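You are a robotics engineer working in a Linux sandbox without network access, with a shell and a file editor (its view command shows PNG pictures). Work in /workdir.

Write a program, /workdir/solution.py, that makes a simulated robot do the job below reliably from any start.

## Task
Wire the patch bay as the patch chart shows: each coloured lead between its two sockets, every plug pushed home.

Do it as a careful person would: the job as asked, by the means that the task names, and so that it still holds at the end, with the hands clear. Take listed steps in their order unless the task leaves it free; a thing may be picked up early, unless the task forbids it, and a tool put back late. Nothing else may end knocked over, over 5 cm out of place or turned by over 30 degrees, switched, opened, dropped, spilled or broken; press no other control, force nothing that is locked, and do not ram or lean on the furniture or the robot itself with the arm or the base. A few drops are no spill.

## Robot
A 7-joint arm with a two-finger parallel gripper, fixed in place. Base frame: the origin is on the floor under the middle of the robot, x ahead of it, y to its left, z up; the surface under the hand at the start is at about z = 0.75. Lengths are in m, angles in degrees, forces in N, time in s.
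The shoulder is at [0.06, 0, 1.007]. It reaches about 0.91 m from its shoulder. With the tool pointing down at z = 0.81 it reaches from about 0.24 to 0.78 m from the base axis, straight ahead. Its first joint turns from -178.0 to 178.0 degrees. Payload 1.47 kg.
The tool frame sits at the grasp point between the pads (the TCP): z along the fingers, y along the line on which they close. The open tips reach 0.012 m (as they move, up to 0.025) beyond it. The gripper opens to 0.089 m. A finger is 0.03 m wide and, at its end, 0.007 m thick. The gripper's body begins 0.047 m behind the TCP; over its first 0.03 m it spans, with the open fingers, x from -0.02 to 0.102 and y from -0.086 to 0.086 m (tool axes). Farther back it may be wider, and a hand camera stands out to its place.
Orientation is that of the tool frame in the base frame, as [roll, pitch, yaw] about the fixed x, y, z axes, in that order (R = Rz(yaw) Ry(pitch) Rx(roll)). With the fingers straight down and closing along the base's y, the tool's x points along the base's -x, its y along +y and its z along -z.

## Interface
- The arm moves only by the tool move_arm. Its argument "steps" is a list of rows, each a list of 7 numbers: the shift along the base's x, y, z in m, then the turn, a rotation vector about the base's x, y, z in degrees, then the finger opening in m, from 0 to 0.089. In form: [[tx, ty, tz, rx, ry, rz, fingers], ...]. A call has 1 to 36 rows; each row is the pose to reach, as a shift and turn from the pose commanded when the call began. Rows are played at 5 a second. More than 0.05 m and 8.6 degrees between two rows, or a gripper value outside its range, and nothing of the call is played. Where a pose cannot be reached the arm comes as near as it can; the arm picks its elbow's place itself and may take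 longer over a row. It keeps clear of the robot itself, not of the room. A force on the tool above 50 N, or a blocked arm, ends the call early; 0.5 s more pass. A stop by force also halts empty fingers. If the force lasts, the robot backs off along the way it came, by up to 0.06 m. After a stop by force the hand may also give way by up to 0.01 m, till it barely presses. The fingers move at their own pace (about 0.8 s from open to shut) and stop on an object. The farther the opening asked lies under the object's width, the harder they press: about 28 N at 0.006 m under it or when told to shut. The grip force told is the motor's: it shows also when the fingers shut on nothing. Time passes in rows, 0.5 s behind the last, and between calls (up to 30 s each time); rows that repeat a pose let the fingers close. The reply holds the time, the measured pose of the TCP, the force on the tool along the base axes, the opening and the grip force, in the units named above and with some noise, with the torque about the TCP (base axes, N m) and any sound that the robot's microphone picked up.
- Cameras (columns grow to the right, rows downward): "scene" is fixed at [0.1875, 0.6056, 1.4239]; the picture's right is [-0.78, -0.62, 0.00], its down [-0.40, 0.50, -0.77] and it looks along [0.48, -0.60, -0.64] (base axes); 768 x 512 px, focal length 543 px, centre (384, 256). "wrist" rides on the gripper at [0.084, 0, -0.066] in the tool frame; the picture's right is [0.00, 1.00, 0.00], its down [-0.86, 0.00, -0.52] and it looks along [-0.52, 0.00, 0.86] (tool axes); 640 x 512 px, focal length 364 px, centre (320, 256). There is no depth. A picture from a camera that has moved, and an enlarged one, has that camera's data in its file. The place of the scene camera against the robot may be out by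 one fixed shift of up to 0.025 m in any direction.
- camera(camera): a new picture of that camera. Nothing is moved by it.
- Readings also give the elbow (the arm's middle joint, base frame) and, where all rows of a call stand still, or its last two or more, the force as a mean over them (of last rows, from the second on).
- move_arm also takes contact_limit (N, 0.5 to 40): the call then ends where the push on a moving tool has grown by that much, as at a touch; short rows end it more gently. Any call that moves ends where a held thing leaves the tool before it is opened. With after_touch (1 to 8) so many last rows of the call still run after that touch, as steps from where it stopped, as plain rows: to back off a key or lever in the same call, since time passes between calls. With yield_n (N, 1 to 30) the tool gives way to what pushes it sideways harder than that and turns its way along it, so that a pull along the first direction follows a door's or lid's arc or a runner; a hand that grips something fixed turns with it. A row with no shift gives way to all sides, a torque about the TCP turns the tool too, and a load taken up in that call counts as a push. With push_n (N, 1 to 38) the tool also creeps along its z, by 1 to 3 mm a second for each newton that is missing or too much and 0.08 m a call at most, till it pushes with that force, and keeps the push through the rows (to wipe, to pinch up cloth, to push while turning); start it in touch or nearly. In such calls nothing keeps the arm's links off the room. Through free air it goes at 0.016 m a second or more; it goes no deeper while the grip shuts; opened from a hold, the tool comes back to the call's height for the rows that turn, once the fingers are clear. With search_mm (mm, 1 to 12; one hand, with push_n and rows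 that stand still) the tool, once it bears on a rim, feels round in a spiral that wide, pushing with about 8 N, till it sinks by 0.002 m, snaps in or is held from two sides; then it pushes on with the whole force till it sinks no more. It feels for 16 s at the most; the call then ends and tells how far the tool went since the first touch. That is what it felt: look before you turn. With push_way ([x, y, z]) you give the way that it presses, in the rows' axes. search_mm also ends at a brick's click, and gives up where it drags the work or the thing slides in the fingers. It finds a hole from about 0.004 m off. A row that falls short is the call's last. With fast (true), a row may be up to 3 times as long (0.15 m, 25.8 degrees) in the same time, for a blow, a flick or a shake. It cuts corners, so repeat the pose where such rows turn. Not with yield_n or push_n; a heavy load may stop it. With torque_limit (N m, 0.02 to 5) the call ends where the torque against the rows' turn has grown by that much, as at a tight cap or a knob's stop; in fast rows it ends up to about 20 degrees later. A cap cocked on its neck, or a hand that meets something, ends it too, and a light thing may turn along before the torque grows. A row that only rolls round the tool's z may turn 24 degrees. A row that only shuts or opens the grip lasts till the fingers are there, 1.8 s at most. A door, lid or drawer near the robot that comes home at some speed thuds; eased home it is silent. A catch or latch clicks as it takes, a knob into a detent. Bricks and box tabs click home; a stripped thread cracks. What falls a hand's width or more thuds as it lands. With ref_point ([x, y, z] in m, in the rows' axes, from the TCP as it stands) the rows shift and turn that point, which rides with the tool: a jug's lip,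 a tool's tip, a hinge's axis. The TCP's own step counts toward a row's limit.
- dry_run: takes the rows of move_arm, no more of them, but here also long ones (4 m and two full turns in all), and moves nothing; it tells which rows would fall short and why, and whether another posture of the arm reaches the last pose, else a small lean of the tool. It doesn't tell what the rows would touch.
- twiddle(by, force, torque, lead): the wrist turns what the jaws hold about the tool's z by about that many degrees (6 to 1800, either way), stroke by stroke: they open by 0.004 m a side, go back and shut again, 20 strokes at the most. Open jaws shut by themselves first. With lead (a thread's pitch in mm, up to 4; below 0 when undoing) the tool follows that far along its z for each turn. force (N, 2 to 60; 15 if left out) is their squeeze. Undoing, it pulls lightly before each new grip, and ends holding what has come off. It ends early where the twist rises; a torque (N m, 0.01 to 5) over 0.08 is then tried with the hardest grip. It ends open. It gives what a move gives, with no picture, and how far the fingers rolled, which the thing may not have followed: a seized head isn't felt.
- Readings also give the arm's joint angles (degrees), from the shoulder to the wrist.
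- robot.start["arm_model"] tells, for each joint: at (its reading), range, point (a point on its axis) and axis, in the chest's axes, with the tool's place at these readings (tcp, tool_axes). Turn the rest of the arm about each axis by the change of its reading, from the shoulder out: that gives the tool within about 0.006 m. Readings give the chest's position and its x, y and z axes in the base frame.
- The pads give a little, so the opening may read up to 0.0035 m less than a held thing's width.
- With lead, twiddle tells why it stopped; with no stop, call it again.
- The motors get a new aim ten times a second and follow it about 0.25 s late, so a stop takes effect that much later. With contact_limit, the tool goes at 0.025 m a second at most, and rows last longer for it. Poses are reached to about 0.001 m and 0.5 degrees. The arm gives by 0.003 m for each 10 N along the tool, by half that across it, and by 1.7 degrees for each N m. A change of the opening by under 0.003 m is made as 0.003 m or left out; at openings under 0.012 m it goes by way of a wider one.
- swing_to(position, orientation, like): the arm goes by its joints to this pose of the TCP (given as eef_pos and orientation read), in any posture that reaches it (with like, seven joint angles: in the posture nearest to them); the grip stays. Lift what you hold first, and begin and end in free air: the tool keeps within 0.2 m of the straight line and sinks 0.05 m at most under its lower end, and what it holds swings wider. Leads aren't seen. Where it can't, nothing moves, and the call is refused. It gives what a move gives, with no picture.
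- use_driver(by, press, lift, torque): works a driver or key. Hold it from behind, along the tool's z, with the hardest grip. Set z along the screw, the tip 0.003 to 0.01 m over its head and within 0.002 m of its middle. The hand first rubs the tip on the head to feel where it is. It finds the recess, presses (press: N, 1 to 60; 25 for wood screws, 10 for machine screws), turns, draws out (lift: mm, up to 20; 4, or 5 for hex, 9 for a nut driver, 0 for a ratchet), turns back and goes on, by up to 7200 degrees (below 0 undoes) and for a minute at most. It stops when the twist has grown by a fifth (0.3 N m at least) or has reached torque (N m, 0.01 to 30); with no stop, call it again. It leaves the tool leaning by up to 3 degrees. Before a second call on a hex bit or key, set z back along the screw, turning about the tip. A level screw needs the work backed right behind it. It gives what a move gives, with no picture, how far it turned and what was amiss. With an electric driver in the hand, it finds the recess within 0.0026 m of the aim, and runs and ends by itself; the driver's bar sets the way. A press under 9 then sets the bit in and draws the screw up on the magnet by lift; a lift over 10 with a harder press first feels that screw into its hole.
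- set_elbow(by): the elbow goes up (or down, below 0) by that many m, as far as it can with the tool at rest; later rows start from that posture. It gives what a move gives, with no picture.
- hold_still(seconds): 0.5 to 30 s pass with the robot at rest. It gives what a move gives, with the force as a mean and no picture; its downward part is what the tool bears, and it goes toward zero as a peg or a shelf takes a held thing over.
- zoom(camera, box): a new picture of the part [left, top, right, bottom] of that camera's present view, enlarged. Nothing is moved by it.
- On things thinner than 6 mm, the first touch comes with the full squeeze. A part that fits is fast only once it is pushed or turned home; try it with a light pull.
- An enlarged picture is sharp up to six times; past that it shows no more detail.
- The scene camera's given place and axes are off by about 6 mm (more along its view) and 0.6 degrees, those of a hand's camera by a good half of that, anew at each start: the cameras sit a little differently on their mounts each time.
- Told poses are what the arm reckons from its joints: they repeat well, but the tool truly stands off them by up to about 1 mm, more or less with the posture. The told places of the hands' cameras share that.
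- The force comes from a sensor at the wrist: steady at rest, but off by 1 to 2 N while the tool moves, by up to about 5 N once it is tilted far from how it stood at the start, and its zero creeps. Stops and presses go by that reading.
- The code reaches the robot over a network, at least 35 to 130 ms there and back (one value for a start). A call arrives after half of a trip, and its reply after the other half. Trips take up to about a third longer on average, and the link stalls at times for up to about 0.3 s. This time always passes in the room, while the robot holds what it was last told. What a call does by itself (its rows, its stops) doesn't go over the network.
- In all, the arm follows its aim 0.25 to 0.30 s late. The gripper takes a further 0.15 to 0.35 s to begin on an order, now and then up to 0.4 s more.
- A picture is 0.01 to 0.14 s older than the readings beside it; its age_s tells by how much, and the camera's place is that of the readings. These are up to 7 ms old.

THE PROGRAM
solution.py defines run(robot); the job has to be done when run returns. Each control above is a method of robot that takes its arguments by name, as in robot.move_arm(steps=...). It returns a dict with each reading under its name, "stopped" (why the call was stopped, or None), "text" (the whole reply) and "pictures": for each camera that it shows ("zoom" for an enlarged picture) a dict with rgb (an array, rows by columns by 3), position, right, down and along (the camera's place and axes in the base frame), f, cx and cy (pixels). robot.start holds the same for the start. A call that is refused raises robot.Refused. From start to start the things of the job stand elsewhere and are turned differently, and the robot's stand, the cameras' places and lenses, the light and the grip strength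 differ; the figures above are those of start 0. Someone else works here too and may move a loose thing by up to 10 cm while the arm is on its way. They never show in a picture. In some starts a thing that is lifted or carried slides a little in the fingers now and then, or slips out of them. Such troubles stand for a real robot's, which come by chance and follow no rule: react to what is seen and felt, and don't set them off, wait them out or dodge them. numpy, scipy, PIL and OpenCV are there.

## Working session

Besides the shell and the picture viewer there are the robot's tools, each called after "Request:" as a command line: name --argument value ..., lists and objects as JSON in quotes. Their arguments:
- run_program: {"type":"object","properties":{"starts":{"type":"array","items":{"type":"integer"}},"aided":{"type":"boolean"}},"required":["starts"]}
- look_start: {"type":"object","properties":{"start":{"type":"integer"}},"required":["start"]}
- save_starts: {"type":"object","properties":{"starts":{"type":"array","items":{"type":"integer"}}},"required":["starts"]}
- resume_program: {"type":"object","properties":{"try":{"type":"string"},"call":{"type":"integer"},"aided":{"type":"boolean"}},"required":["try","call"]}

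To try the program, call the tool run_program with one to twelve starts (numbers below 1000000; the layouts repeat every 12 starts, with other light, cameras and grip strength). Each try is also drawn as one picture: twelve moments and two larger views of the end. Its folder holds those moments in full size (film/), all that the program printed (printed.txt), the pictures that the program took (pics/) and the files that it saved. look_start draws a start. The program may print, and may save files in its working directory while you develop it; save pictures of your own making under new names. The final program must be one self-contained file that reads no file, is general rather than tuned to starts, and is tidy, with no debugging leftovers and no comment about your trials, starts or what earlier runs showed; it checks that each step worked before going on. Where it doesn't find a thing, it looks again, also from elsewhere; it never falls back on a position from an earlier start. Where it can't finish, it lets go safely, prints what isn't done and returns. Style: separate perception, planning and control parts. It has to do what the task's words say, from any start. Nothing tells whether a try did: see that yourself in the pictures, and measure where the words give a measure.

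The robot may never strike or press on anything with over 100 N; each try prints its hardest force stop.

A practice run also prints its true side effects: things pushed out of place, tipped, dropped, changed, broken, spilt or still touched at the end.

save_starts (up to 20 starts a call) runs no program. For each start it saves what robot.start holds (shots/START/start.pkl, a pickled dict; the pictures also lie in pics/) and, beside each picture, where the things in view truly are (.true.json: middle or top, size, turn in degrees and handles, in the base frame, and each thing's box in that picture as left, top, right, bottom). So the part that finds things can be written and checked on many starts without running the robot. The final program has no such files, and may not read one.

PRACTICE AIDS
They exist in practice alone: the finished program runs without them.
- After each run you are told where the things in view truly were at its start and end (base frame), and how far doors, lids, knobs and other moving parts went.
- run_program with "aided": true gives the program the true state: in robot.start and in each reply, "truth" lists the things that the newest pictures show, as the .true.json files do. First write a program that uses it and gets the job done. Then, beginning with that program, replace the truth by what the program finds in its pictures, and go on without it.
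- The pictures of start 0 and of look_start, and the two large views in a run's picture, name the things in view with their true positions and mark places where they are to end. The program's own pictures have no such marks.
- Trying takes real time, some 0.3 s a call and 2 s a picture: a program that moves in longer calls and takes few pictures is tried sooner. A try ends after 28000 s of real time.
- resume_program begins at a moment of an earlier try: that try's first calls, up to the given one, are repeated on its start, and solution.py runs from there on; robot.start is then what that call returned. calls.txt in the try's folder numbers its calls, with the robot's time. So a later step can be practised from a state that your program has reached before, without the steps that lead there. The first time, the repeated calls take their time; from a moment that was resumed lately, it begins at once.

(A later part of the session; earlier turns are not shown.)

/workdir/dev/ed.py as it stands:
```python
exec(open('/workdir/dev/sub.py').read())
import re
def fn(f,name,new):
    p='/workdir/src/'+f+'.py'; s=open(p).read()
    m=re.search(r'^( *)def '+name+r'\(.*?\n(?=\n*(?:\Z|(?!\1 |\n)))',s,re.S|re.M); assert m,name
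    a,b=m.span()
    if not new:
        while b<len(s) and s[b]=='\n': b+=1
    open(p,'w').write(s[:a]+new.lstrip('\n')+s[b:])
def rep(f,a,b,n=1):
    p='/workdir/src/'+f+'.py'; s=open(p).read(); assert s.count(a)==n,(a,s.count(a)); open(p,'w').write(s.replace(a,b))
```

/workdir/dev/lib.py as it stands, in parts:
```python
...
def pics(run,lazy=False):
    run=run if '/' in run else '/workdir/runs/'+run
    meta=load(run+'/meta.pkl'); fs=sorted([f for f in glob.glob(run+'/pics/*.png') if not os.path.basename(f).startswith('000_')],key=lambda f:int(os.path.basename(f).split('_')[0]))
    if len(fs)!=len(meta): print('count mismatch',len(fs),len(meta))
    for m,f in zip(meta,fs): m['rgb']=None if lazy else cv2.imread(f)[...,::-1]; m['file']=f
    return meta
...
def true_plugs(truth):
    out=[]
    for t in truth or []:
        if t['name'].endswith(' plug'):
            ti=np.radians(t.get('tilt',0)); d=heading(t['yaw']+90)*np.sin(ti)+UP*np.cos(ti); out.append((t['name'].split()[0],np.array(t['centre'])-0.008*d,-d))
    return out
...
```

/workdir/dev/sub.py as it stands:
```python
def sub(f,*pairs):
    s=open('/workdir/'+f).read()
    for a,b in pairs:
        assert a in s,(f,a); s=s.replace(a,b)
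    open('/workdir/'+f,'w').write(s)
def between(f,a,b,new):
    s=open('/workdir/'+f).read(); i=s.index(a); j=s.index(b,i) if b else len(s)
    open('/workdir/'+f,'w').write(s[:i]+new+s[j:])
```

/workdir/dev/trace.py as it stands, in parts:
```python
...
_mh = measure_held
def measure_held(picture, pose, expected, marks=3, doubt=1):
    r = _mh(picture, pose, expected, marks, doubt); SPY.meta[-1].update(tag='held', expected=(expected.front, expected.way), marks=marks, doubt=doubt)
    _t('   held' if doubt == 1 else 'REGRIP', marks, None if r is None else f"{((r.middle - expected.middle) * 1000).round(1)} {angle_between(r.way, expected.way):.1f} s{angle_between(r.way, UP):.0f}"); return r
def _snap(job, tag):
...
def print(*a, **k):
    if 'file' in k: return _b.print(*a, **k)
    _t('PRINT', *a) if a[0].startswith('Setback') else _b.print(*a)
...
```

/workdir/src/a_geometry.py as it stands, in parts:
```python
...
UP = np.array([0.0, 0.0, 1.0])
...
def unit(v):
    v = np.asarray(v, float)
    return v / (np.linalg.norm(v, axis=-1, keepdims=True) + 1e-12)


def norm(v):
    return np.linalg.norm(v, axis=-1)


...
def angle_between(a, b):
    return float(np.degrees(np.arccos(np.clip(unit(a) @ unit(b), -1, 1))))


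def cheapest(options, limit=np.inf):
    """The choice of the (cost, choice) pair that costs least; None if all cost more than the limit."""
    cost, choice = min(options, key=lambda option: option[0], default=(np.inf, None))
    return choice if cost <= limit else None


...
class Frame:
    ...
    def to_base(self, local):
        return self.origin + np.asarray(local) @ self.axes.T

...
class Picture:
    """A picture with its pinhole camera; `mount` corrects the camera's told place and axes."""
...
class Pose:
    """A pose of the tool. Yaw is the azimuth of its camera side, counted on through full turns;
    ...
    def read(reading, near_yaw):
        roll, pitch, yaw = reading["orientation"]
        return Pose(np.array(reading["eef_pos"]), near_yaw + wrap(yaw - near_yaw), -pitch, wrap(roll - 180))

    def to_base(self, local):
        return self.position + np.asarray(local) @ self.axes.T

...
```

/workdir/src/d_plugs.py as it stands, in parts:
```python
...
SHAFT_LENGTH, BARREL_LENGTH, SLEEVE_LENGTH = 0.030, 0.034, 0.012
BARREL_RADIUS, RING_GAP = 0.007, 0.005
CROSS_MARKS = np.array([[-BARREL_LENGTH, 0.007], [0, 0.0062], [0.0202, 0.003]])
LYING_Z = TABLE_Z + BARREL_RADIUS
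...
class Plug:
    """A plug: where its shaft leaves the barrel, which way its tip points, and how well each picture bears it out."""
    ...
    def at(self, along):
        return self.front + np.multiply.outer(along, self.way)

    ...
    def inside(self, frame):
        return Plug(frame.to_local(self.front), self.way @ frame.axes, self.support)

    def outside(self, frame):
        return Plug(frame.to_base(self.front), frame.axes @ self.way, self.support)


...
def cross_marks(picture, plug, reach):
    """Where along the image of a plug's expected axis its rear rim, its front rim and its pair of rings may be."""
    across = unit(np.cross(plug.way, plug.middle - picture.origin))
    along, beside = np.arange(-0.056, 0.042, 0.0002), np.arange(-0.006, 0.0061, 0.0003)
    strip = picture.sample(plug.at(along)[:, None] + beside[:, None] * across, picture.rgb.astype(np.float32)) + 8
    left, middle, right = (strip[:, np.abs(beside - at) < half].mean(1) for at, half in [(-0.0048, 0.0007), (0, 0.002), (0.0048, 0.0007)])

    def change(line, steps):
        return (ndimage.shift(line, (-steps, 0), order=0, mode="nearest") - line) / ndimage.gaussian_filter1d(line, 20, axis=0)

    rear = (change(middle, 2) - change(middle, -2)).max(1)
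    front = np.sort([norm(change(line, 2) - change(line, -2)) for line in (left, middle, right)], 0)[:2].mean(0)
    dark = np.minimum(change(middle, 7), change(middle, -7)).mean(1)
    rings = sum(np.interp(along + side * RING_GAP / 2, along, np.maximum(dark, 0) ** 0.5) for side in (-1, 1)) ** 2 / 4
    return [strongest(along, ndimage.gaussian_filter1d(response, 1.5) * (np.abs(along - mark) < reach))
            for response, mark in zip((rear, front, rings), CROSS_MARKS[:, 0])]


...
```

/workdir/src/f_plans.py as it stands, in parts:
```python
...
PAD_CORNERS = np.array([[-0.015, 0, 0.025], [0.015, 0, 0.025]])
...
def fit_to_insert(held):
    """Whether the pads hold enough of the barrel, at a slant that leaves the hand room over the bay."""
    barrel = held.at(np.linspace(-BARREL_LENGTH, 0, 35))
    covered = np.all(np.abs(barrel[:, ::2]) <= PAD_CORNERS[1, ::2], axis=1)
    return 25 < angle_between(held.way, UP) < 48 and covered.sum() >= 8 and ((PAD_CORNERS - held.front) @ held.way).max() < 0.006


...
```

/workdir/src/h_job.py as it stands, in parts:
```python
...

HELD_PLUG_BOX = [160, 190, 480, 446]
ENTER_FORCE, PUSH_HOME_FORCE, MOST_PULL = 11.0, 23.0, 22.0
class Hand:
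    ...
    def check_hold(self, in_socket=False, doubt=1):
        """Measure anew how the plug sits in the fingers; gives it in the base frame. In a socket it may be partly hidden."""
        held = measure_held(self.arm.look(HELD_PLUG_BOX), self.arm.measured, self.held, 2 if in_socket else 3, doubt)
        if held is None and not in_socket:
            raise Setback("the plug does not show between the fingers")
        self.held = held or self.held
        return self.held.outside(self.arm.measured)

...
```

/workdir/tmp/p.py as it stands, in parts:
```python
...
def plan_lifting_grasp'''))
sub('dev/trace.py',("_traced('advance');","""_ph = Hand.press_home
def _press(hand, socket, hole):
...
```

```bash
cd /workdir && cp -r src old/src5 && python3 - <<'E'
exec(open('dev/ed.py').read())
fn('d_plugs','measure_plug','''
def fit_marks(picture, expected, leeway, marks):
    """The ways in which a plug, seen side on and about where expected, explains the picture, as (cost, plug).

    `leeway` tells how far it may have slid along itself, come nearer, and swung towards the camera (radians)."""
    candidates = cross_marks(picture, expected, 0.02 if marks == 3 else 0.013)
    eye = picture.origin - expected.front
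    nearer = unit(eye - (eye @ expected.way) * expected.way)
    eye = complex(eye @ expected.way, eye @ nearer)
    pivot, points = -BARREL_LENGTH / 2, CROSS_MARKS[:marks] @ [1, 1j]
    if eye.real > 0:
        points[1] = -0.005j  # Seen from ahead, the barrel's outline is the far side of its rim.

    def moved(point, x):
        return (point - pivot) * np.exp(1j * x[2]) + pivot + complex(*x[:2])

    def misfit(x, places):
        rays = moved(points, x) - eye
        return np.r_[(eye.real - eye.imag * rays.real / rays.imag - places) / 0.00025, np.arcsinh(x / leeway)]

    for choice in itertools.product(*candidates[:marks]):
        places, heights = np.transpose(choice)
        if heights.min() > 0.06 and np.allclose(np.diff(places), np.diff(CROSS_MARKS[:marks, 0]), rtol=0.3):
            fit = least_squares(misfit, np.zeros(3), x_scale=leeway, args=(places,))
            front, swing = moved(0, fit.x), fit.x[2]
            yield (0.25 * fit.cost - np.log(np.minimum(heights, 0.8)).sum(),
                   Plug(expected.at(front.real) + front.imag * nearer, np.cos(swing) * expected.way + np.sin(swing) * nearer))
''')
fn('d_plugs','measure_held','''
def measure_held(picture, pose, expected, marks=3, doubt=1):
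    """The plug between the fingers in the tool frame, or None. Mostly it lies in the plane of the pads, seldom askew."""
    leeway, options = doubt * np.array([0.003, 0.0015, 0.02]), []
    for skew in np.arange(-3, 4) * 0.08 if marks == 3 else [0]:
        way = unit(expected.way * [1, 0, 1] + [0, skew, 0])
        guess = Plug(expected.middle * [1, 0, 1] + way * BARREL_LENGTH / 2, way)
        options += [(cost + (skew != 0), plug) for cost, plug in fit_marks(picture, guess.outside(pose), leeway, marks)]
    plug = cheapest(options, 2.2 * marks)
    return plug and plug.inside(pose)
''')
E
cat > tmp/m.py <<'E'
exec(open('/workdir/dev/lib.py').read())
D=[]
for run in sorted(glob.glob(f'/workdir/runs/{sys.argv[1]}_start*')):
    M=pics(run,lazy=True)
    for i,m in enumerate(M):
        if m['tag']=='held' and m['marks']==3:
            pose=Pose.read(m,90); e=Plug(*m['expected']); T=[(c,d) for n,c,d in true_plugs(m['truth']) if norm(c-pose.to_base(e.front))<0.025]
            if not T: continue
            m['rgb']=cv2.imread(m['file'])[...,::-1]; t=Plug(T[0][0],T[0][1]).inside(pose)
            D.append((run[-11:],i,Picture(m,m['mount']),pose,e,t,m['doubt']))
sl=lambda p:np.degrees(np.arctan2(p.way[0],p.way[2])); sk=lambda p:np.degrees(np.arcsin(p.way[1]))
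t0=time.time(); R=[measure_held(d[2],d[3],d[4],3,d[6]) for d in D]; print(len(D),(time.time()-t0)/len(D))
E=[]
for d,r in zip(D,R):
    t,e=d[5],d[4]
    err=[np.nan]*5 if r is None else [(r.tip-t.tip)@np.cross([0,1,0],t.way)*1000,(r.tip-t.tip)[1]*1000,(r.tip-t.tip)@t.way*1000,sl(r)-sl(t),sk(r)-sk(t)]
    E.append([d[6]]+err)
    if r is None or abs(sk(t))>2.5 or abs(err[3])>3.5 or abs(err[0])>3.5 or abs(err[4])>2.5: print(d[0],d[1],d[6],f'true slant {sl(t):.0f} skew {sk(t):.0f} slid {(t.middle-e.middle)@e.way*1000:.0f} up {(t.middle-e.middle)@np.cross([0,1,0],e.way)*1000:.0f} err',np.round(err,1))
E=np.array(E)
for db in (1,5): print(db,np.nanmean(E[E[:,0]==db],0)[1:].round(1),np.nanstd(E[E[:,0]==db],0)[1:].round(1))
print([(round(sl(d[5])),round((d[5].middle-d[4].middle)@d[4].way*1000),round((d[5].middle-d[4].middle)@np.cross([0,1,0],d[4].way)*1000)) for d in D if d[6]==5])
E
python3 tmp/m.py 030
```

```text
178 0.11272730988063169
030_start72 32 5 true slant 36 skew -5 slid -7 up -3 err [-1.5  3.4  0.5 -0.7  5. ]
030_start72 48 1 true slant 45 skew -1 slid 0 up -3 err [-1.7 -0.2 -0.1 -5.8  0.6]
030_start72 104 5 true slant 29 skew -3 slid -2 up 0 err [-0.   2.1 -0.4 -1.4  2.6]
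030_start72 152 5 true slant 34 skew -3 slid -3 up -0 err [-1.6  1.1  0.2 -1.3  2.4]
030_start73 55 1 true slant 42 skew -0 slid -1 up -2 err [-0.3  1.1 -0.1 -3.6  0.3]
030_start73 63 5 true slant 30 skew -5 slid -6 up -0 err [-0.2  3.2  1.3 -0.4  5.4]
030_start73 115 5 true slant 32 skew -3 slid -4 up -1 err [-0.6  2.2  1.1 -0.1  3.2]
030_start73 139 5 true slant 29 skew -18 slid -3 up 0 err [ 0.2 11.7 -1.  -0.3 18.4]
030_start73 155 1 true slant 47 skew -3 slid 0 up -1 err [-0.5  1.9 -0.3 -2.2  2.6]
030_start73 165 5 true slant 31 skew -6 slid -1 up -1 err [-0.7  4.4  0.8 -0.3  6.4]
030_start74 34 1 true slant 35 skew -3 slid 0 up -0 err [ 0.6  1.9  0.3 -0.4  2.8]
030_start74 49 1 true slant 43 skew -0 slid -0 up -0 err [-2.3 -0.1  0.6 -4.3  0.3]
030_start74 57 5 true slant 29 skew -18 slid -4 up 0 err [ 0.8 11.  -2.8 -2.9 17.5]
030_start74 59 1 true slant 28 skew -4 slid 2 up -3 err [ 2.8  2.4 -0.9 -1.6  3.8]
030_start74 105 5 true slant 29 skew -10 slid -3 up 0 err [ 0.1  6.4 -1.6 -1.9 10.2]
030_start74 121 1 true slant 42 skew 0 slid -0 up -1 err [-1.5 -0.2  0.6 -3.6 -0.3]
030_start74 129 5 true slant 29 skew -26 slid -6 up -0 err [-0.1 16.  -4.2 -1.9 25.5]
030_start74 131 1 true slant 28 skew -3 slid 1 up -2 err [ 0.9  2.6 -1.  -0.8  3.4]
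030_start75 47 1 true slant 36 skew -3 slid 1 up 0 err [ 0.9  2.5 -0.4  1.3  3.3]
030_start75 55 5 true slant 29 skew 24 slid -10 up 0 err [ -4.3 -15.3  -2.    2.1 -23.7]
030_start75 56 5 true slant 33 skew 25 slid -14 up 5 err [nan nan nan nan nan]
030_start75 63 5 true slant 30 skew 21 slid -10 up 0 err [ -4.  -13.6  -1.    2.5 -20.9]
030_start75 64 5 true slant 33 skew 25 slid -17 up 5 err [nan nan nan nan nan]
030_start75 71 5 true slant 29 skew 26 slid -8 up -0 err [ -1.  -15.7  -3.3  -0.7 -25.6]
030_start75 138 1 true slant 45 skew -6 slid 0 up -1 err [-2.9  2.   0.2 -4.9  1.6]
030_start76 32 5 true slant 37 skew -4 slid -2 up -3 err [-1.5  3.  -0.5 -2.4  3.5]
030_start76 34 1 true slant 35 skew -3 slid -0 up -1 err [ 1.5  3.   0.6 -0.5  3.1]
030_start76 58 1 true slant 29 skew -1 slid 2 up -5 err [ 3.3  0.6 -1.9 -3.6  0.8]
030_start76 61 1 true slant 29 skew -1 slid 2 up -7 err [ 3.5  0.2 -2.2 -3.8  0.6]
030_start76 63 1 true slant 29 skew -1 slid 2 up -6 err [ 3.4  0.4 -2.2 -3.9  0.7]
030_start76 73 1 true slant 29 skew -1 slid 2 up -3 err [ 1.6  1.5 -1.4 -3.7  1. ]
030_start76 120 5 true slant 30 skew -3 slid 6 up 0 err [ 0.5  2.  -1.4 -3.   2.6]
030_start76 168 5 true slant -144 skew -2 slid 19 up -2 err [  0.5   2.2 -75.7 177.7   1.9]
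030_start76 170 1 true slant 34 skew 3 slid 1 up -2 err [ 3.  -1.3 -0.6  0.4 -3.1]
030_start77 32 5 true slant 33 skew -13 slid 4 up -2 err [ 0.8  9.2 -2.7 -0.5 13.1]
030_start77 48 1 true slant 42 skew -0 slid 2 up -2 err [-1.3  1.4 -1.  -4.2  0.2]
030_start77 56 5 true slant 29 skew -3 slid 3 up 0 err [ 1.   3.1 -2.6 -1.9  3.4]
030_start77 104 5 true slant 26 skew -29 slid 6 up 1 err [ 1.4 18.9 -6.9  1.9 29.2]
030_start77 128 5 true slant 37 skew -7 slid 12 up -2 err [-0.3  2.6 -1.9 -1.6  2.1]
030_start77 137 1 true slant 37 skew 1 slid 2 up -0 err [-0.7 -3.6 -1.4 -1.7 -5.8]
030_start77 159 5 true slant 30 skew -5 slid 9 up 0 err [ 0.7  4.1 -2.6 -1.3  5.2]
030_start78 32 5 true slant 34 skew -5 slid 10 up -1 err [-0.4  4.7 -1.8 -0.5  5.1]
030_start78 53 1 true slant 32 skew -1 slid 1 up 1 err [ 3.8  0.5 -0.5  5.7  0.9]
030_start78 61 5 true slant -128 skew -10 slid 15 up 1 err [ 16.6   5.6 -67.8 148.9   9.4]
030_start78 62 5 true slant -110 skew 7 slid 11 up 2 err [ 21.9  -4.9 -67.2 144.5  -6.6]
030_start78 120 5 true slant 30 skew -3 slid 5 up 0 err [-1.   1.2 -1.2  0.5  2.5]
030_start78 160 1 true slant 42 skew 1 slid 2 up -0 err [-2.5 -0.7 -1.1 -3.6 -0.9]
030_start78 168 5 true slant 28 skew -27 slid 12 up -0 err [-0.7 17.3 -5.1  3.6 26.9]
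030_start79 39 5 true slant 33 skew -16 slid -7 up -1 err [-0.4 10.8 -2.5 -1.5 16.1]
030_start79 41 1 true slant 32 skew -3 slid 1 up -0 err [ 0.1 -1.1 -0.6 -0.7 -1.2]
030_start79 65 1 true slant 37 skew -2 slid 1 up -2 err [-1.   1.8 -0.6 -4.3  2. ]
030_start79 150 5 true slant 30 skew -5 slid -5 up -1 err [-0.4  2.9 -1.3 -1.6  4.6]
030_start79 166 1 true slant 43 skew -0 slid 2 up 0 err [-2.8 -0.  -1.  -4.1  0.3]
030_start79 174 5 true slant 29 skew -25 slid -6 up 0 err [-0.  16.  -4.9 -1.7 25.2]
030_start79 176 1 true slant 27 skew -3 slid 1 up -2 err [ 3.1  1.3 -0.1  0.6  2.6]
030_start79 198 5 true slant 33 skew -3 slid -3 up -1 err [-1.2  1.4 -0.8 -2.   2.6]
030_start80 54 1 true slant 42 skew -1 slid 0 up -0 err [-3.   0.8 -0.6 -4.2  0.9]
030_start80 62 5 true slant 28 skew -26 slid -9 up 0 err [nan nan nan nan nan]
030_start80 69 5 true slant 28 skew -21 slid -7 up -0 err [nan nan nan nan nan]
030_start80 76 5 true slant 31 skew -18 slid -5 up -1 err [-1.  12.4 -2.4 -1.5 18.1]
030_start80 78 1 true slant 30 skew -3 slid 0 up 0 err [-0.4  1.7 -0.6 -0.6  2.8]
030_start81 56 5 true slant 37 skew -14 slid 12 up -2 err [-0.2  0.1  0.7 -0.1  0.5]
030_start81 118 1 true slant 46 skew -0 slid 1 up -4 err [-0.7  0.6 -1.1 -4.7  0.4]
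030_start81 131 5 true slant 37 skew 10 slid 12 up -3 err [-0.4  2.8 -0.3 -2.3  3.9]
030_start81 138 5 true slant 37 skew 11 slid 13 up -2 err [-0.6  1.6  0.2 -1.2  2.2]
030_start81 145 5 true slant 38 skew 11 slid 13 up -2 err [-0.5  2.7  0.7 -2.   2.7]
030_start81 152 5 true slant 37 skew 6 slid 13 up -3 err [-0.6  3.4 -0.3 -1.6  3.1]
030_start81 172 1 true slant 43 skew 5 slid 1 up -1 err [ 0.5 -3.1 -0.9 -1.  -5.3]
030_start81 180 5 true slant 37 skew 6 slid 12 up -2 err [-0.8  3.5  0.2 -1.7  3.5]
030_start82 33 5 true slant 36 skew -4 slid -3 up -2 err [-2.3  2.7  1.1 -1.2  4.3]
030_start82 35 1 true slant 36 skew -3 slid -1 up -1 err [ 1.5  2.9  0.4 -0.4  2.8]
030_start82 57 5 true slant 29 skew -6 slid 8 up -0 err [ 1.3  3.7 -2.5 -4.1  5.6]
030_start82 58 5 true slant 37 skew -10 slid 6 up -1 err [-0.9  6.1 -0.  -2.3  9.5]
030_start82 107 5 true slant 26 skew -29 slid 5 up 1 err [ 1.4 17.7 -5.3 -1.9 28.6]
030_start82 108 5 true slant 32 skew -36 slid 4 up 1 err [ 0.9 21.9 -6.4  2.3 35.8]
030_start82 132 5 true slant 26 skew -28 slid 3 up 1 err [ 1.7 16.5 -5.1 -2.5 27.3]
030_start82 133 5 true slant 32 skew -35 slid 1 up 1 err [ 0.1 21.2 -5.8  2.1 35.4]
030_start82 157 5 true slant 29 skew -3 slid 7 up 1 err [-0.1  2.  -0.1 -2.5  3.1]
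030_start83 69 5 true slant 29 skew -3 slid 2 up 0 err [ 0.3  1.9 -1.8 -0.9  3.5]
030_start83 118 5 true slant 28 skew -18 slid -4 up -1 err [-0.1 12.6 -3.6 -0.1 18.6]
030_start83 143 5 true slant 28 skew -26 slid -6 up -0 err [ 0.1 17.6 -5.5  0.4 26.6]
030_start83 172 5 true slant 28 skew -6 slid 15 up 2 err [-3.2 -2.3  0.3 -1.  -2.6]
030_start83 179 5 true slant 29 skew -2 slid 13 up -0 err [-3.7 -1.2  1.   1.2 -1.8]
1 [-0.1  0.6 -0.3 -1.8  0.5] [1.5 1.1 0.8 1.5 1.4]
5 [ 0.2  4.2 -4.7  6.2  6.4] [ 3.6  7.5 14.6 33.4 11.9]
[(36, -7, -3), (37, -3, -2), (29, -2, 0), (30, -4, 0), (34, -3, 0), (37, -6, -2), (30, -6, 0), (32, -4, -1), (29, -3, 0), (31, -1, -1), (37, -4, -3), (29, -4, 0), (29, -3, 0), (29, -6, 0), (31, 3, 0), (29, -10, 0), (33, -14, 5), (30, -10, 0), (33, -17, 5), (29, -8, 0), (37, -2, -3), (29, 2, -1), (29, 0, 0), (30, 6, 0), (30, -3, 0), (-144, 19, -2), (37, 8, -3), (33, 4, -2), (29, 3, 0), (26, 6, 1), (37, 12, -2), (36, 11, -1), (30, 9, 0), (34, 10, -1), (-128, 15, 1), (-110, 11, 2), (30, 5, 0), (30, 4, -1), (28, 12, 0), (33, -7, -1), (33, -3, -1), (30, -5, -1), (29, -6, 0), (33, -3, -1), (37, -4, -3), (28, -9, 0), (28, -7, 0), (31, -5, -1), (37, 12, -2), (37, 12, -3), (37, 13, -2), (38, 13, -2), (37, 13, -3), (37, 12, -2), (36, -3, -2), (29, 8, 0), (37, 6, -1), (26, 5, 1), (32, 4, 1), (26, 3, 1), (32, 1, 1), (29, 7, 1), (37, 1, -2), (29, 2, 0), (28, -4, -1), (28, -6, 0), (28, 15, 2), (29, 13, 0), (36, 9, 7)]
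```

```bash
cd /workdir && python3 - <<'E'
exec(open('dev/ed.py').read())
rep('d_plugs','CROSS_MARKS = np.array','REAR_RIM, FRONT_RIM, RING_PAIR = range(3)\nCROSS_MARKS = np.array')
rep('d_plugs','np.arange(-0.056, 0.042, 0.0002)','np.arange(-0.064, 0.05, 0.0002)')
fn('d_plugs','fit_marks','''
def fit_marks(picture, expected, marks, doubt):
    """The ways in which a plug, seen side on and about where expected, explains these marks in the picture, as (cost, plug).

    It may have slid along itself, come nearer, and swung towards the camera; the more so, the greater the doubt."""
    leeway = doubt * np.array([0.003, 0.0015, 0.02])
    candidates = cross_marks(picture, expected, 0.018 + 0.002 * doubt if RING_PAIR in marks else 0.013)
    eye = picture.origin - expected.front
    nearer = unit(eye - (eye @ expected.way) * expected.way)
    eye = complex(eye @ expected.way, eye @ nearer)
    pivot, points = -BARREL_LENGTH / 2, CROSS_MARKS @ [1, 1j]
    if eye.real > 0:
        points[FRONT_RIM] = -0.005j  # Seen from ahead, the barrel's outline is the far side of its rim.

    def moved(point, x):
        return (point - pivot) * np.exp(1j * x[2]) + pivot + complex(*x[:2])

    def misfit(x, places):
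        rays = moved(points[marks], x) - eye
        return np.r_[(eye.real - eye.imag * rays.real / rays.imag - places) / 0.00025, np.arcsinh(x / leeway)]

    for choice in itertools.product(*(candidates[mark] for mark in marks)):
        places, heights = np.transpose(choice)
        if heights.min() > 0.06 and np.allclose(np.diff(places), np.diff(CROSS_MARKS[marks, 0]), rtol=0.3):
            fit = least_squares(misfit, np.zeros(3), x_scale=leeway, args=(places,))
            front, swing = moved(0, fit.x), fit.x[2]
            yield (0.25 * fit.cost - np.log(np.minimum(heights, 0.8)).sum(),
                   Plug(expected.at(front.real) + front.imag * nearer, np.cos(swing) * expected.way + np.sin(swing) * nearer))
''')
fn('d_plugs','measure_held','''
def measure_held(picture, pose, expected, in_socket=False, doubt=1):
    """The plug between the fingers in the tool frame, or None. Mostly it lies in the plane of the pads, seldom askew.

    A socket hides its rings, and its rear end may lie outside the picture."""
    ways = [unit(expected.way * [1, 0, 1] + [0, 0.08 * skew, 0]) for skew in ([0] if in_socket else range(-3, 4))]
    guesses = [Plug(expected.middle * [1, 0, 1] + way * BARREL_LENGTH / 2, way) for way in ways]
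    for marks in [[REAR_RIM, FRONT_RIM]] if in_socket else [[REAR_RIM, FRONT_RIM, RING_PAIR], [FRONT_RIM, RING_PAIR]]:
        plug = cheapest([(cost + 1.5 * (guess.way[1] != 0), fit) for guess in guesses
                         for cost, fit in fit_marks(picture, guess.outside(pose), marks, doubt)], 2.2 * len(marks))
        if plug:
            return plug.inside(pose)
    return None
''')
rep('h_job','self.held, 2 if in_socket else 3, doubt)','self.held, in_socket, doubt)')
rep('h_job','HELD_PLUG_BOX = [160, 190, 480, 446]','HELD_PLUG_BOX = [220, 180, 420, 510]')
rep('f_plans','''    return 25 < angle_between(held.way, UP) < 48 and covered.sum() >= 8 and ((PAD_CORNERS - held.front) @ held.way).max() < 0.006''',
'''    straight = 25 < angle_between(held.way, UP) < 48 and abs(held.way[1]) < 0.1
    return straight and covered.sum() >= 8 and ((PAD_CORNERS - held.front) @ held.way).max() < 0.006''')
s=open('dev/trace.py').read()
s=s.replace("def measure_held(picture, pose, expected, marks=3, doubt=1):\n    r = _mh(picture, pose, expected, marks, doubt);","def measure_held(picture, pose, expected, in_socket=False, doubt=1):\n    marks = 3 - in_socket; r = _mh(picture, pose, expected, in_socket, doubt);").replace(" s{angle_between(r.way, UP):.0f}\""," s{angle_between(r.way, UP):.0f}\" + f' k{r.way[1] * 57:.0f}' * bool(abs(r.way[1]) > 0.03)")
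open('dev/trace.py','w').write(s)
E
sed -i 's/measure_held(d\[2\],d\[3\],d\[4\],3,d\[6\])/measure_held(d[2],d[3],d[4],False,d[6])/; s/if r is None or abs(sk(t))>2.5 or abs(err\[3\])>3.5 or abs(err\[0\])>3.5 or abs(err\[4\])>2.5/if r is None or abs(sk(r))>2 or abs(err[3])>5 or abs(err[0])>3.5 or d[1] in (56,62,64,69)/; $d' tmp/m.py; python3 tmp/m.py 030
```

```text
178 0.13787336161967073
030_start72 48 1 true slant 45 skew -1 slid 0 up -3 err [-1.7 -0.2 -0.1 -5.8  0.6]
030_start72 56 5 true slant 37 skew -2 slid -3 up -2 err [-1.4  0.8  0.2 -1.5  1.6]
030_start75 55 5 true slant 29 skew 24 slid -10 up 0 err [ -4.3 -15.3  -2.    2.1 -23.7]
030_start75 56 5 true slant 33 skew 25 slid -14 up 5 err [ -3.3 -15.9  -2.4   3.  -24.6]
030_start75 63 5 true slant 30 skew 21 slid -10 up 0 err [ -4.  -13.6  -1.    2.5 -20.9]
030_start75 64 5 true slant 33 skew 25 slid -17 up 5 err [ -3.4 -15.4  -1.8   3.2 -25. ]
030_start75 138 1 true slant 45 skew -6 slid 0 up -1 err [-2.9  2.   0.2 -4.9  1.6]
030_start76 56 5 true slant 29 skew -2 slid 2 up -1 err [ 1.8  1.8 -2.  -3.3  2.4]
030_start76 168 5 true slant -144 skew -2 slid 19 up -2 err [  0.5   2.2 -75.7 177.7   1.9]
030_start77 56 5 true slant 29 skew -3 slid 3 up 0 err [ 1.   3.1 -2.6 -1.9  3.4]
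030_start77 128 5 true slant 37 skew -7 slid 12 up -2 err [-0.3  2.6 -1.9 -1.6  2.1]
030_start78 53 1 true slant 32 skew -1 slid 1 up 1 err [ 3.8  0.5 -0.5  5.7  0.9]
030_start78 61 5 true slant -128 skew -10 slid 15 up 1 err [ 16.6   5.6 -67.8 148.9   9.4]
030_start78 62 5 true slant -110 skew 7 slid 11 up 2 err [ 21.9  -4.9 -67.2 144.5  -6.6]
030_start78 64 1 true slant 33 skew 0 slid 2 up 2 err [ 0.2 -1.  -0.5  1.6 -0.5]
030_start80 62 5 true slant 28 skew -26 slid -9 up 0 err [-3.5 16.9 -2.2  1.8 26.3]
030_start80 69 5 true slant 28 skew -21 slid -7 up -0 err [-3.2 13.3 -1.3  1.6 20.8]
030_start81 56 5 true slant 37 skew -14 slid 12 up -2 err [-0.2  0.1  0.7 -0.1  0.5]
030_start81 131 5 true slant 37 skew 10 slid 12 up -3 err [-0.4  2.8 -0.3 -2.3  3.9]
030_start81 138 5 true slant 37 skew 11 slid 13 up -2 err [-0.6  1.6  0.2 -1.2  2.2]
030_start81 145 5 true slant 38 skew 11 slid 13 up -2 err [-0.5  2.7  0.7 -2.1  2.7]
030_start81 152 5 true slant 37 skew 6 slid 13 up -3 err [-0.6  3.4 -0.3 -1.6  3.1]
030_start81 180 5 true slant 37 skew 6 slid 12 up -2 err [-0.8  3.5  0.2 -1.7  3.5]
030_start83 69 5 true slant 29 skew -3 slid 2 up 0 err [ 0.3  1.9 -1.8 -0.9  3.5]
030_start83 172 5 true slant 28 skew -6 slid 15 up 2 err [-3.2 -2.3  0.3 -1.  -2.6]
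030_start83 179 5 true slant 29 skew -2 slid 13 up -0 err [-4.3  3.5  1.3  1.7  2.7]
1 [-0.1  0.7 -0.3 -1.8  0.6] [1.5 1.  0.7 1.5 1.3]
5 [-0.   4.  -4.6  6.   6.1] [ 3.6  8.2 14.2 32.4 13. ]
```

```bash
cd /workdir && for s in 72 77 78 83; do echo == $s; tac runs/030_start$s/moves.txt | awk '/^-- inspect/{exit} {print}' | tac | grep -E "move_arm|swing" | sed -E 's/^[0-9.]+ //; s/\{.*\} //; s/\[.mean.*//' | cut -c1-150 | tail -n +3; done
```

```text
== 72
157 move_arm [0.499, -0.0006, 1.1192] [179.7, -34.9, 0.1] [-0.1, -0.1, 0.3] 0.0889 [-2.5, -33.0, 2.1, 136.3, 1.7, 41.8, -1.4] 
158 move_arm [0.528, 0.0805, 0.9382] [179.9, -60.1, -54.7] [0.2, -0.2, -0.1] 0.0889 [-66.4, -53.3, 90.2, 136.6, -11.2, 33.8, 92.6] 
159 move_arm [0.4827, -0.0031, 0.9281] [-179.9, -58.0, -20.0] [-0.2, 0.3, -0.1] 0.0889 [-69.8, -52.2, 68.9, 169.0, -36.7, -31.6, 77.6] 
160 move_arm [0.4826, -0.1049, 0.9271] [179.9, -58.1, 20.2] [-0.4, 0.1, 0.6] 0.0889 [-23.3, 10.3, -24.2, 148.4, -81.3, -56.1, 26.8] 
161 move_arm [0.528, -0.1881, 0.9386] [179.4, -60.0, 55.6] [-0.6, 0.2, 0.3] 0.0889 [-33.0, 47.8, -22.2, 84.1, -108.3, -89.8, 44.8] 
162 move_arm [0.4396, -0.0021, 1.0796] [-180.0, -20.4, 0.0] [0.7, -0.5, -0.2] 0.0889 [-25.9, -7.9, 22.1, 104.6, -175.3, -62.4, 175.1] 
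== 77
164 move_arm [0.4989, -0.0007, 1.1194] [-179.7, -34.9, 0.0] [-0.9, 0.4, -0.4] 0.0888 [-5.8, -33.1, 4.5, 136.2, 5.2, 42.1, -4.1] 
165 move_arm [0.4551, 0.0929, 0.9387] [-179.7, -59.9, -55.1] [-1.2, 0.0, 0.2] 0.0888 [-47.0, -50.5, 82.3, 145.9, -15.4, 40.6, 99.2] 
166 move_arm [0.4093, 0.0087, 0.9279] [180.0, -57.9, -19.8] [-1.1, 0.2, -0.1] 0.0888 [-20.9, -44.2, 24.5, 169.4, -115.5, 5.3, 138.9] 
167 move_arm [0.4094, -0.0928, 0.9283] [179.9, -57.9, 20.4] [-0.7, 0.3, -0.3] 0.0888 [26.3, -74.3, -90.5, 169.5, -73.3, 17.1, -16.3] 
168 move_arm [0.4548, -0.177, 0.939] [-179.8, -59.9, 54.9] [-0.1, 0.7, -0.6] 0.0888 [52.9, -95.6, -84.1, 129.6, -40.0, 63.5, -61.9] 
169 move_arm [0.439, -0.0006, 1.0793] [179.9, -19.9, 0.0] [-0.7, 0.3, -0.4] 0.0888 [45.9, -44.4, -32.7, 135.0, -30.8, 66.7, 25.5] 
== 78
173 move_arm [0.4983, -0.0012, 1.119] [-179.8, -34.8, -0.2] [-0.1, -0.7, 0.5] 0.0884 [-2.9, -33.1, 2.2, 136.3, 2.6, 42.1, -2.1] 
174 move_arm [0.4983, -0.2009, 1.1192] [-179.8, -34.8, -0.1] [-0.4, -0.7, 1.0] 0.0884 [-2.4, -24.0, -24.0, 126.4, 8.2, 44.6, -31.3] 
175 move_arm [0.5414, 0.0691, 0.939] [-179.5, -59.9, -55.2] [-0.2, -0.8, 0.9] 0.0884 [-69.6, -55.3, 90.7, 136.0, -7.4, 31.3, 88.7] 
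176 move_arm [0.4958, -0.0152, 0.9278] [-179.2, -57.9, -20.7] [0.0, -0.8, 1.0] 0.0884 [-72.8, -44.7, 72.6, 168.2, -24.2, -31.5, 63.8] 
177 move_arm [0.4961, -0.1163, 0.9281] [-179.6, -57.8, 20.0] [-0.1, -0.4, 0.6] 0.0884 [-164.5, -26.6, 114.9, 142.7, -76.7, -73.0, 34.4] 
178 move_arm [0.5147, -0.1503, 0.9332] [-179.8, -58.3, 34.2] [-0.3, -0.4, 1.1] 0.0884 [-175.2, -46.7, 116.0, 119.9, -80.8, -94.4, 39.0] ['out of reach
178 move_arm [0.5089, -0.1532, 0.9374] [-179.8, -58.3, 34.2] [-0.1, -0.6, 0.9] 0.0884 [-175.3, -46.3, 115.3, 120.4, -81.5, -95.0, 38.8] ['out of reach
178 move_arm [0.509, -0.1529, 1.0604] [-179.9, -58.3, 34.3] [-0.2, -0.6, 0.9] 0.0884 [-169.5, -32.5, 106.3, 110.3, -92.7, -93.1, 57.1] 
178 move_arm [0.4398, -0.0001, 1.0801] [179.6, -19.9, -0.2] [-0.4, -0.6, -0.1] 0.0884 [-105.2, -45.7, 59.0, 109.9, -126.7, -83.3, 129.2] 
178 swing_to [0.4398, 0.0001, 1.08] [179.9, -19.9, 0.0] [-0.3, -1.0, 0.8] 0.0884 [0.1, -35.4, 0.0, 136.5, -0.1, 59.0, 0.1] 
178 move_arm [0.4398, -0.0001, 1.0801] [179.9, -19.9, 0.0] [-0.4, -0.9, 0.9] 0.0884 [0.1, -35.3, -0.1, 136.5, -0.2, 59.0, 0.1] 
== 83
185 move_arm [0.4989, -0.0009, 1.1193] [179.9, -34.8, 0.1] [-0.6, 0.3, 0.6] 0.0888 [5.6, -33.1, -4.6, 136.2, -4.5, 42.1, 3.2] 
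186 move_arm [0.5595, 0.1446, 0.9389] [-179.9, -60.0, -55.0] [-0.1, -0.1, 0.7] 0.0888 [-79.0, -38.1, 106.5, 120.6, -32.4, 48.4, 109.9] 
187 move_arm [0.5142, 0.0604, 0.9285] [-179.9, -57.8, -19.9] [-0.7, -0.1, 0.6] 0.0888 [-71.8, -63.4, 72.3, 154.2, -65.3, -28.6, 116.9] 
188 move_arm [0.515, -0.041, 0.9283] [179.9, -58.2, 20.1] [-0.9, 0.6, 0.4] 0.0888 [-134.8, -54.2, 94.3, 146.6, -58.0, -91.6, 50.7] 
189 move_arm [0.5479, -0.1021, 0.9368] [-180.0, -59.2, 45.9] [-0.9, 0.4, 0.9] 0.0888 [-175.3, -47.9, 122.5, 110.0, -83.4, -94.9, 40.9] ['out of reach,
189 move_arm [0.5414, -0.1063, 0.9419] [179.2, -59.1, 46.1] [-0.8, 0.5, 0.5] 0.0888 [-174.9, -47.0, 121.2, 111.3, -84.0, -95.1, 40.2] ['out of reach, 
189 move_arm [0.5418, -0.1056, 1.0601] [179.2, -59.1, 46.2] [-0.7, 0.8, 0.5] 0.0888 [-172.4, -34.6, 116.5, 101.5, -93.2, -94.6, 57.5] 
189 move_arm [0.4397, -0.0001, 1.08] [-179.8, -19.9, -0.4] [-0.4, 0.2, 0.6] 0.0888 [-104.8, -44.7, 59.3, 109.9, -127.2, -82.8, 129.7] 
189 swing_to [0.4403, 0.0001, 1.0797] [179.8, -19.9, 0.3] [-0.2, 0.3, 0.4] 0.0888 [-0.2, -35.3, 0.2, 136.5, 0.1, 58.9, -0.3] 
189 move_arm [0.4404, -0.0002, 1.0799] [-179.9, -20.3, -0.4] [-0.4, 0.0, 0.5] 0.0888 [-0.4, -35.6, 0.3, 136.9, 0.2, 58.4, 0.1] 
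```

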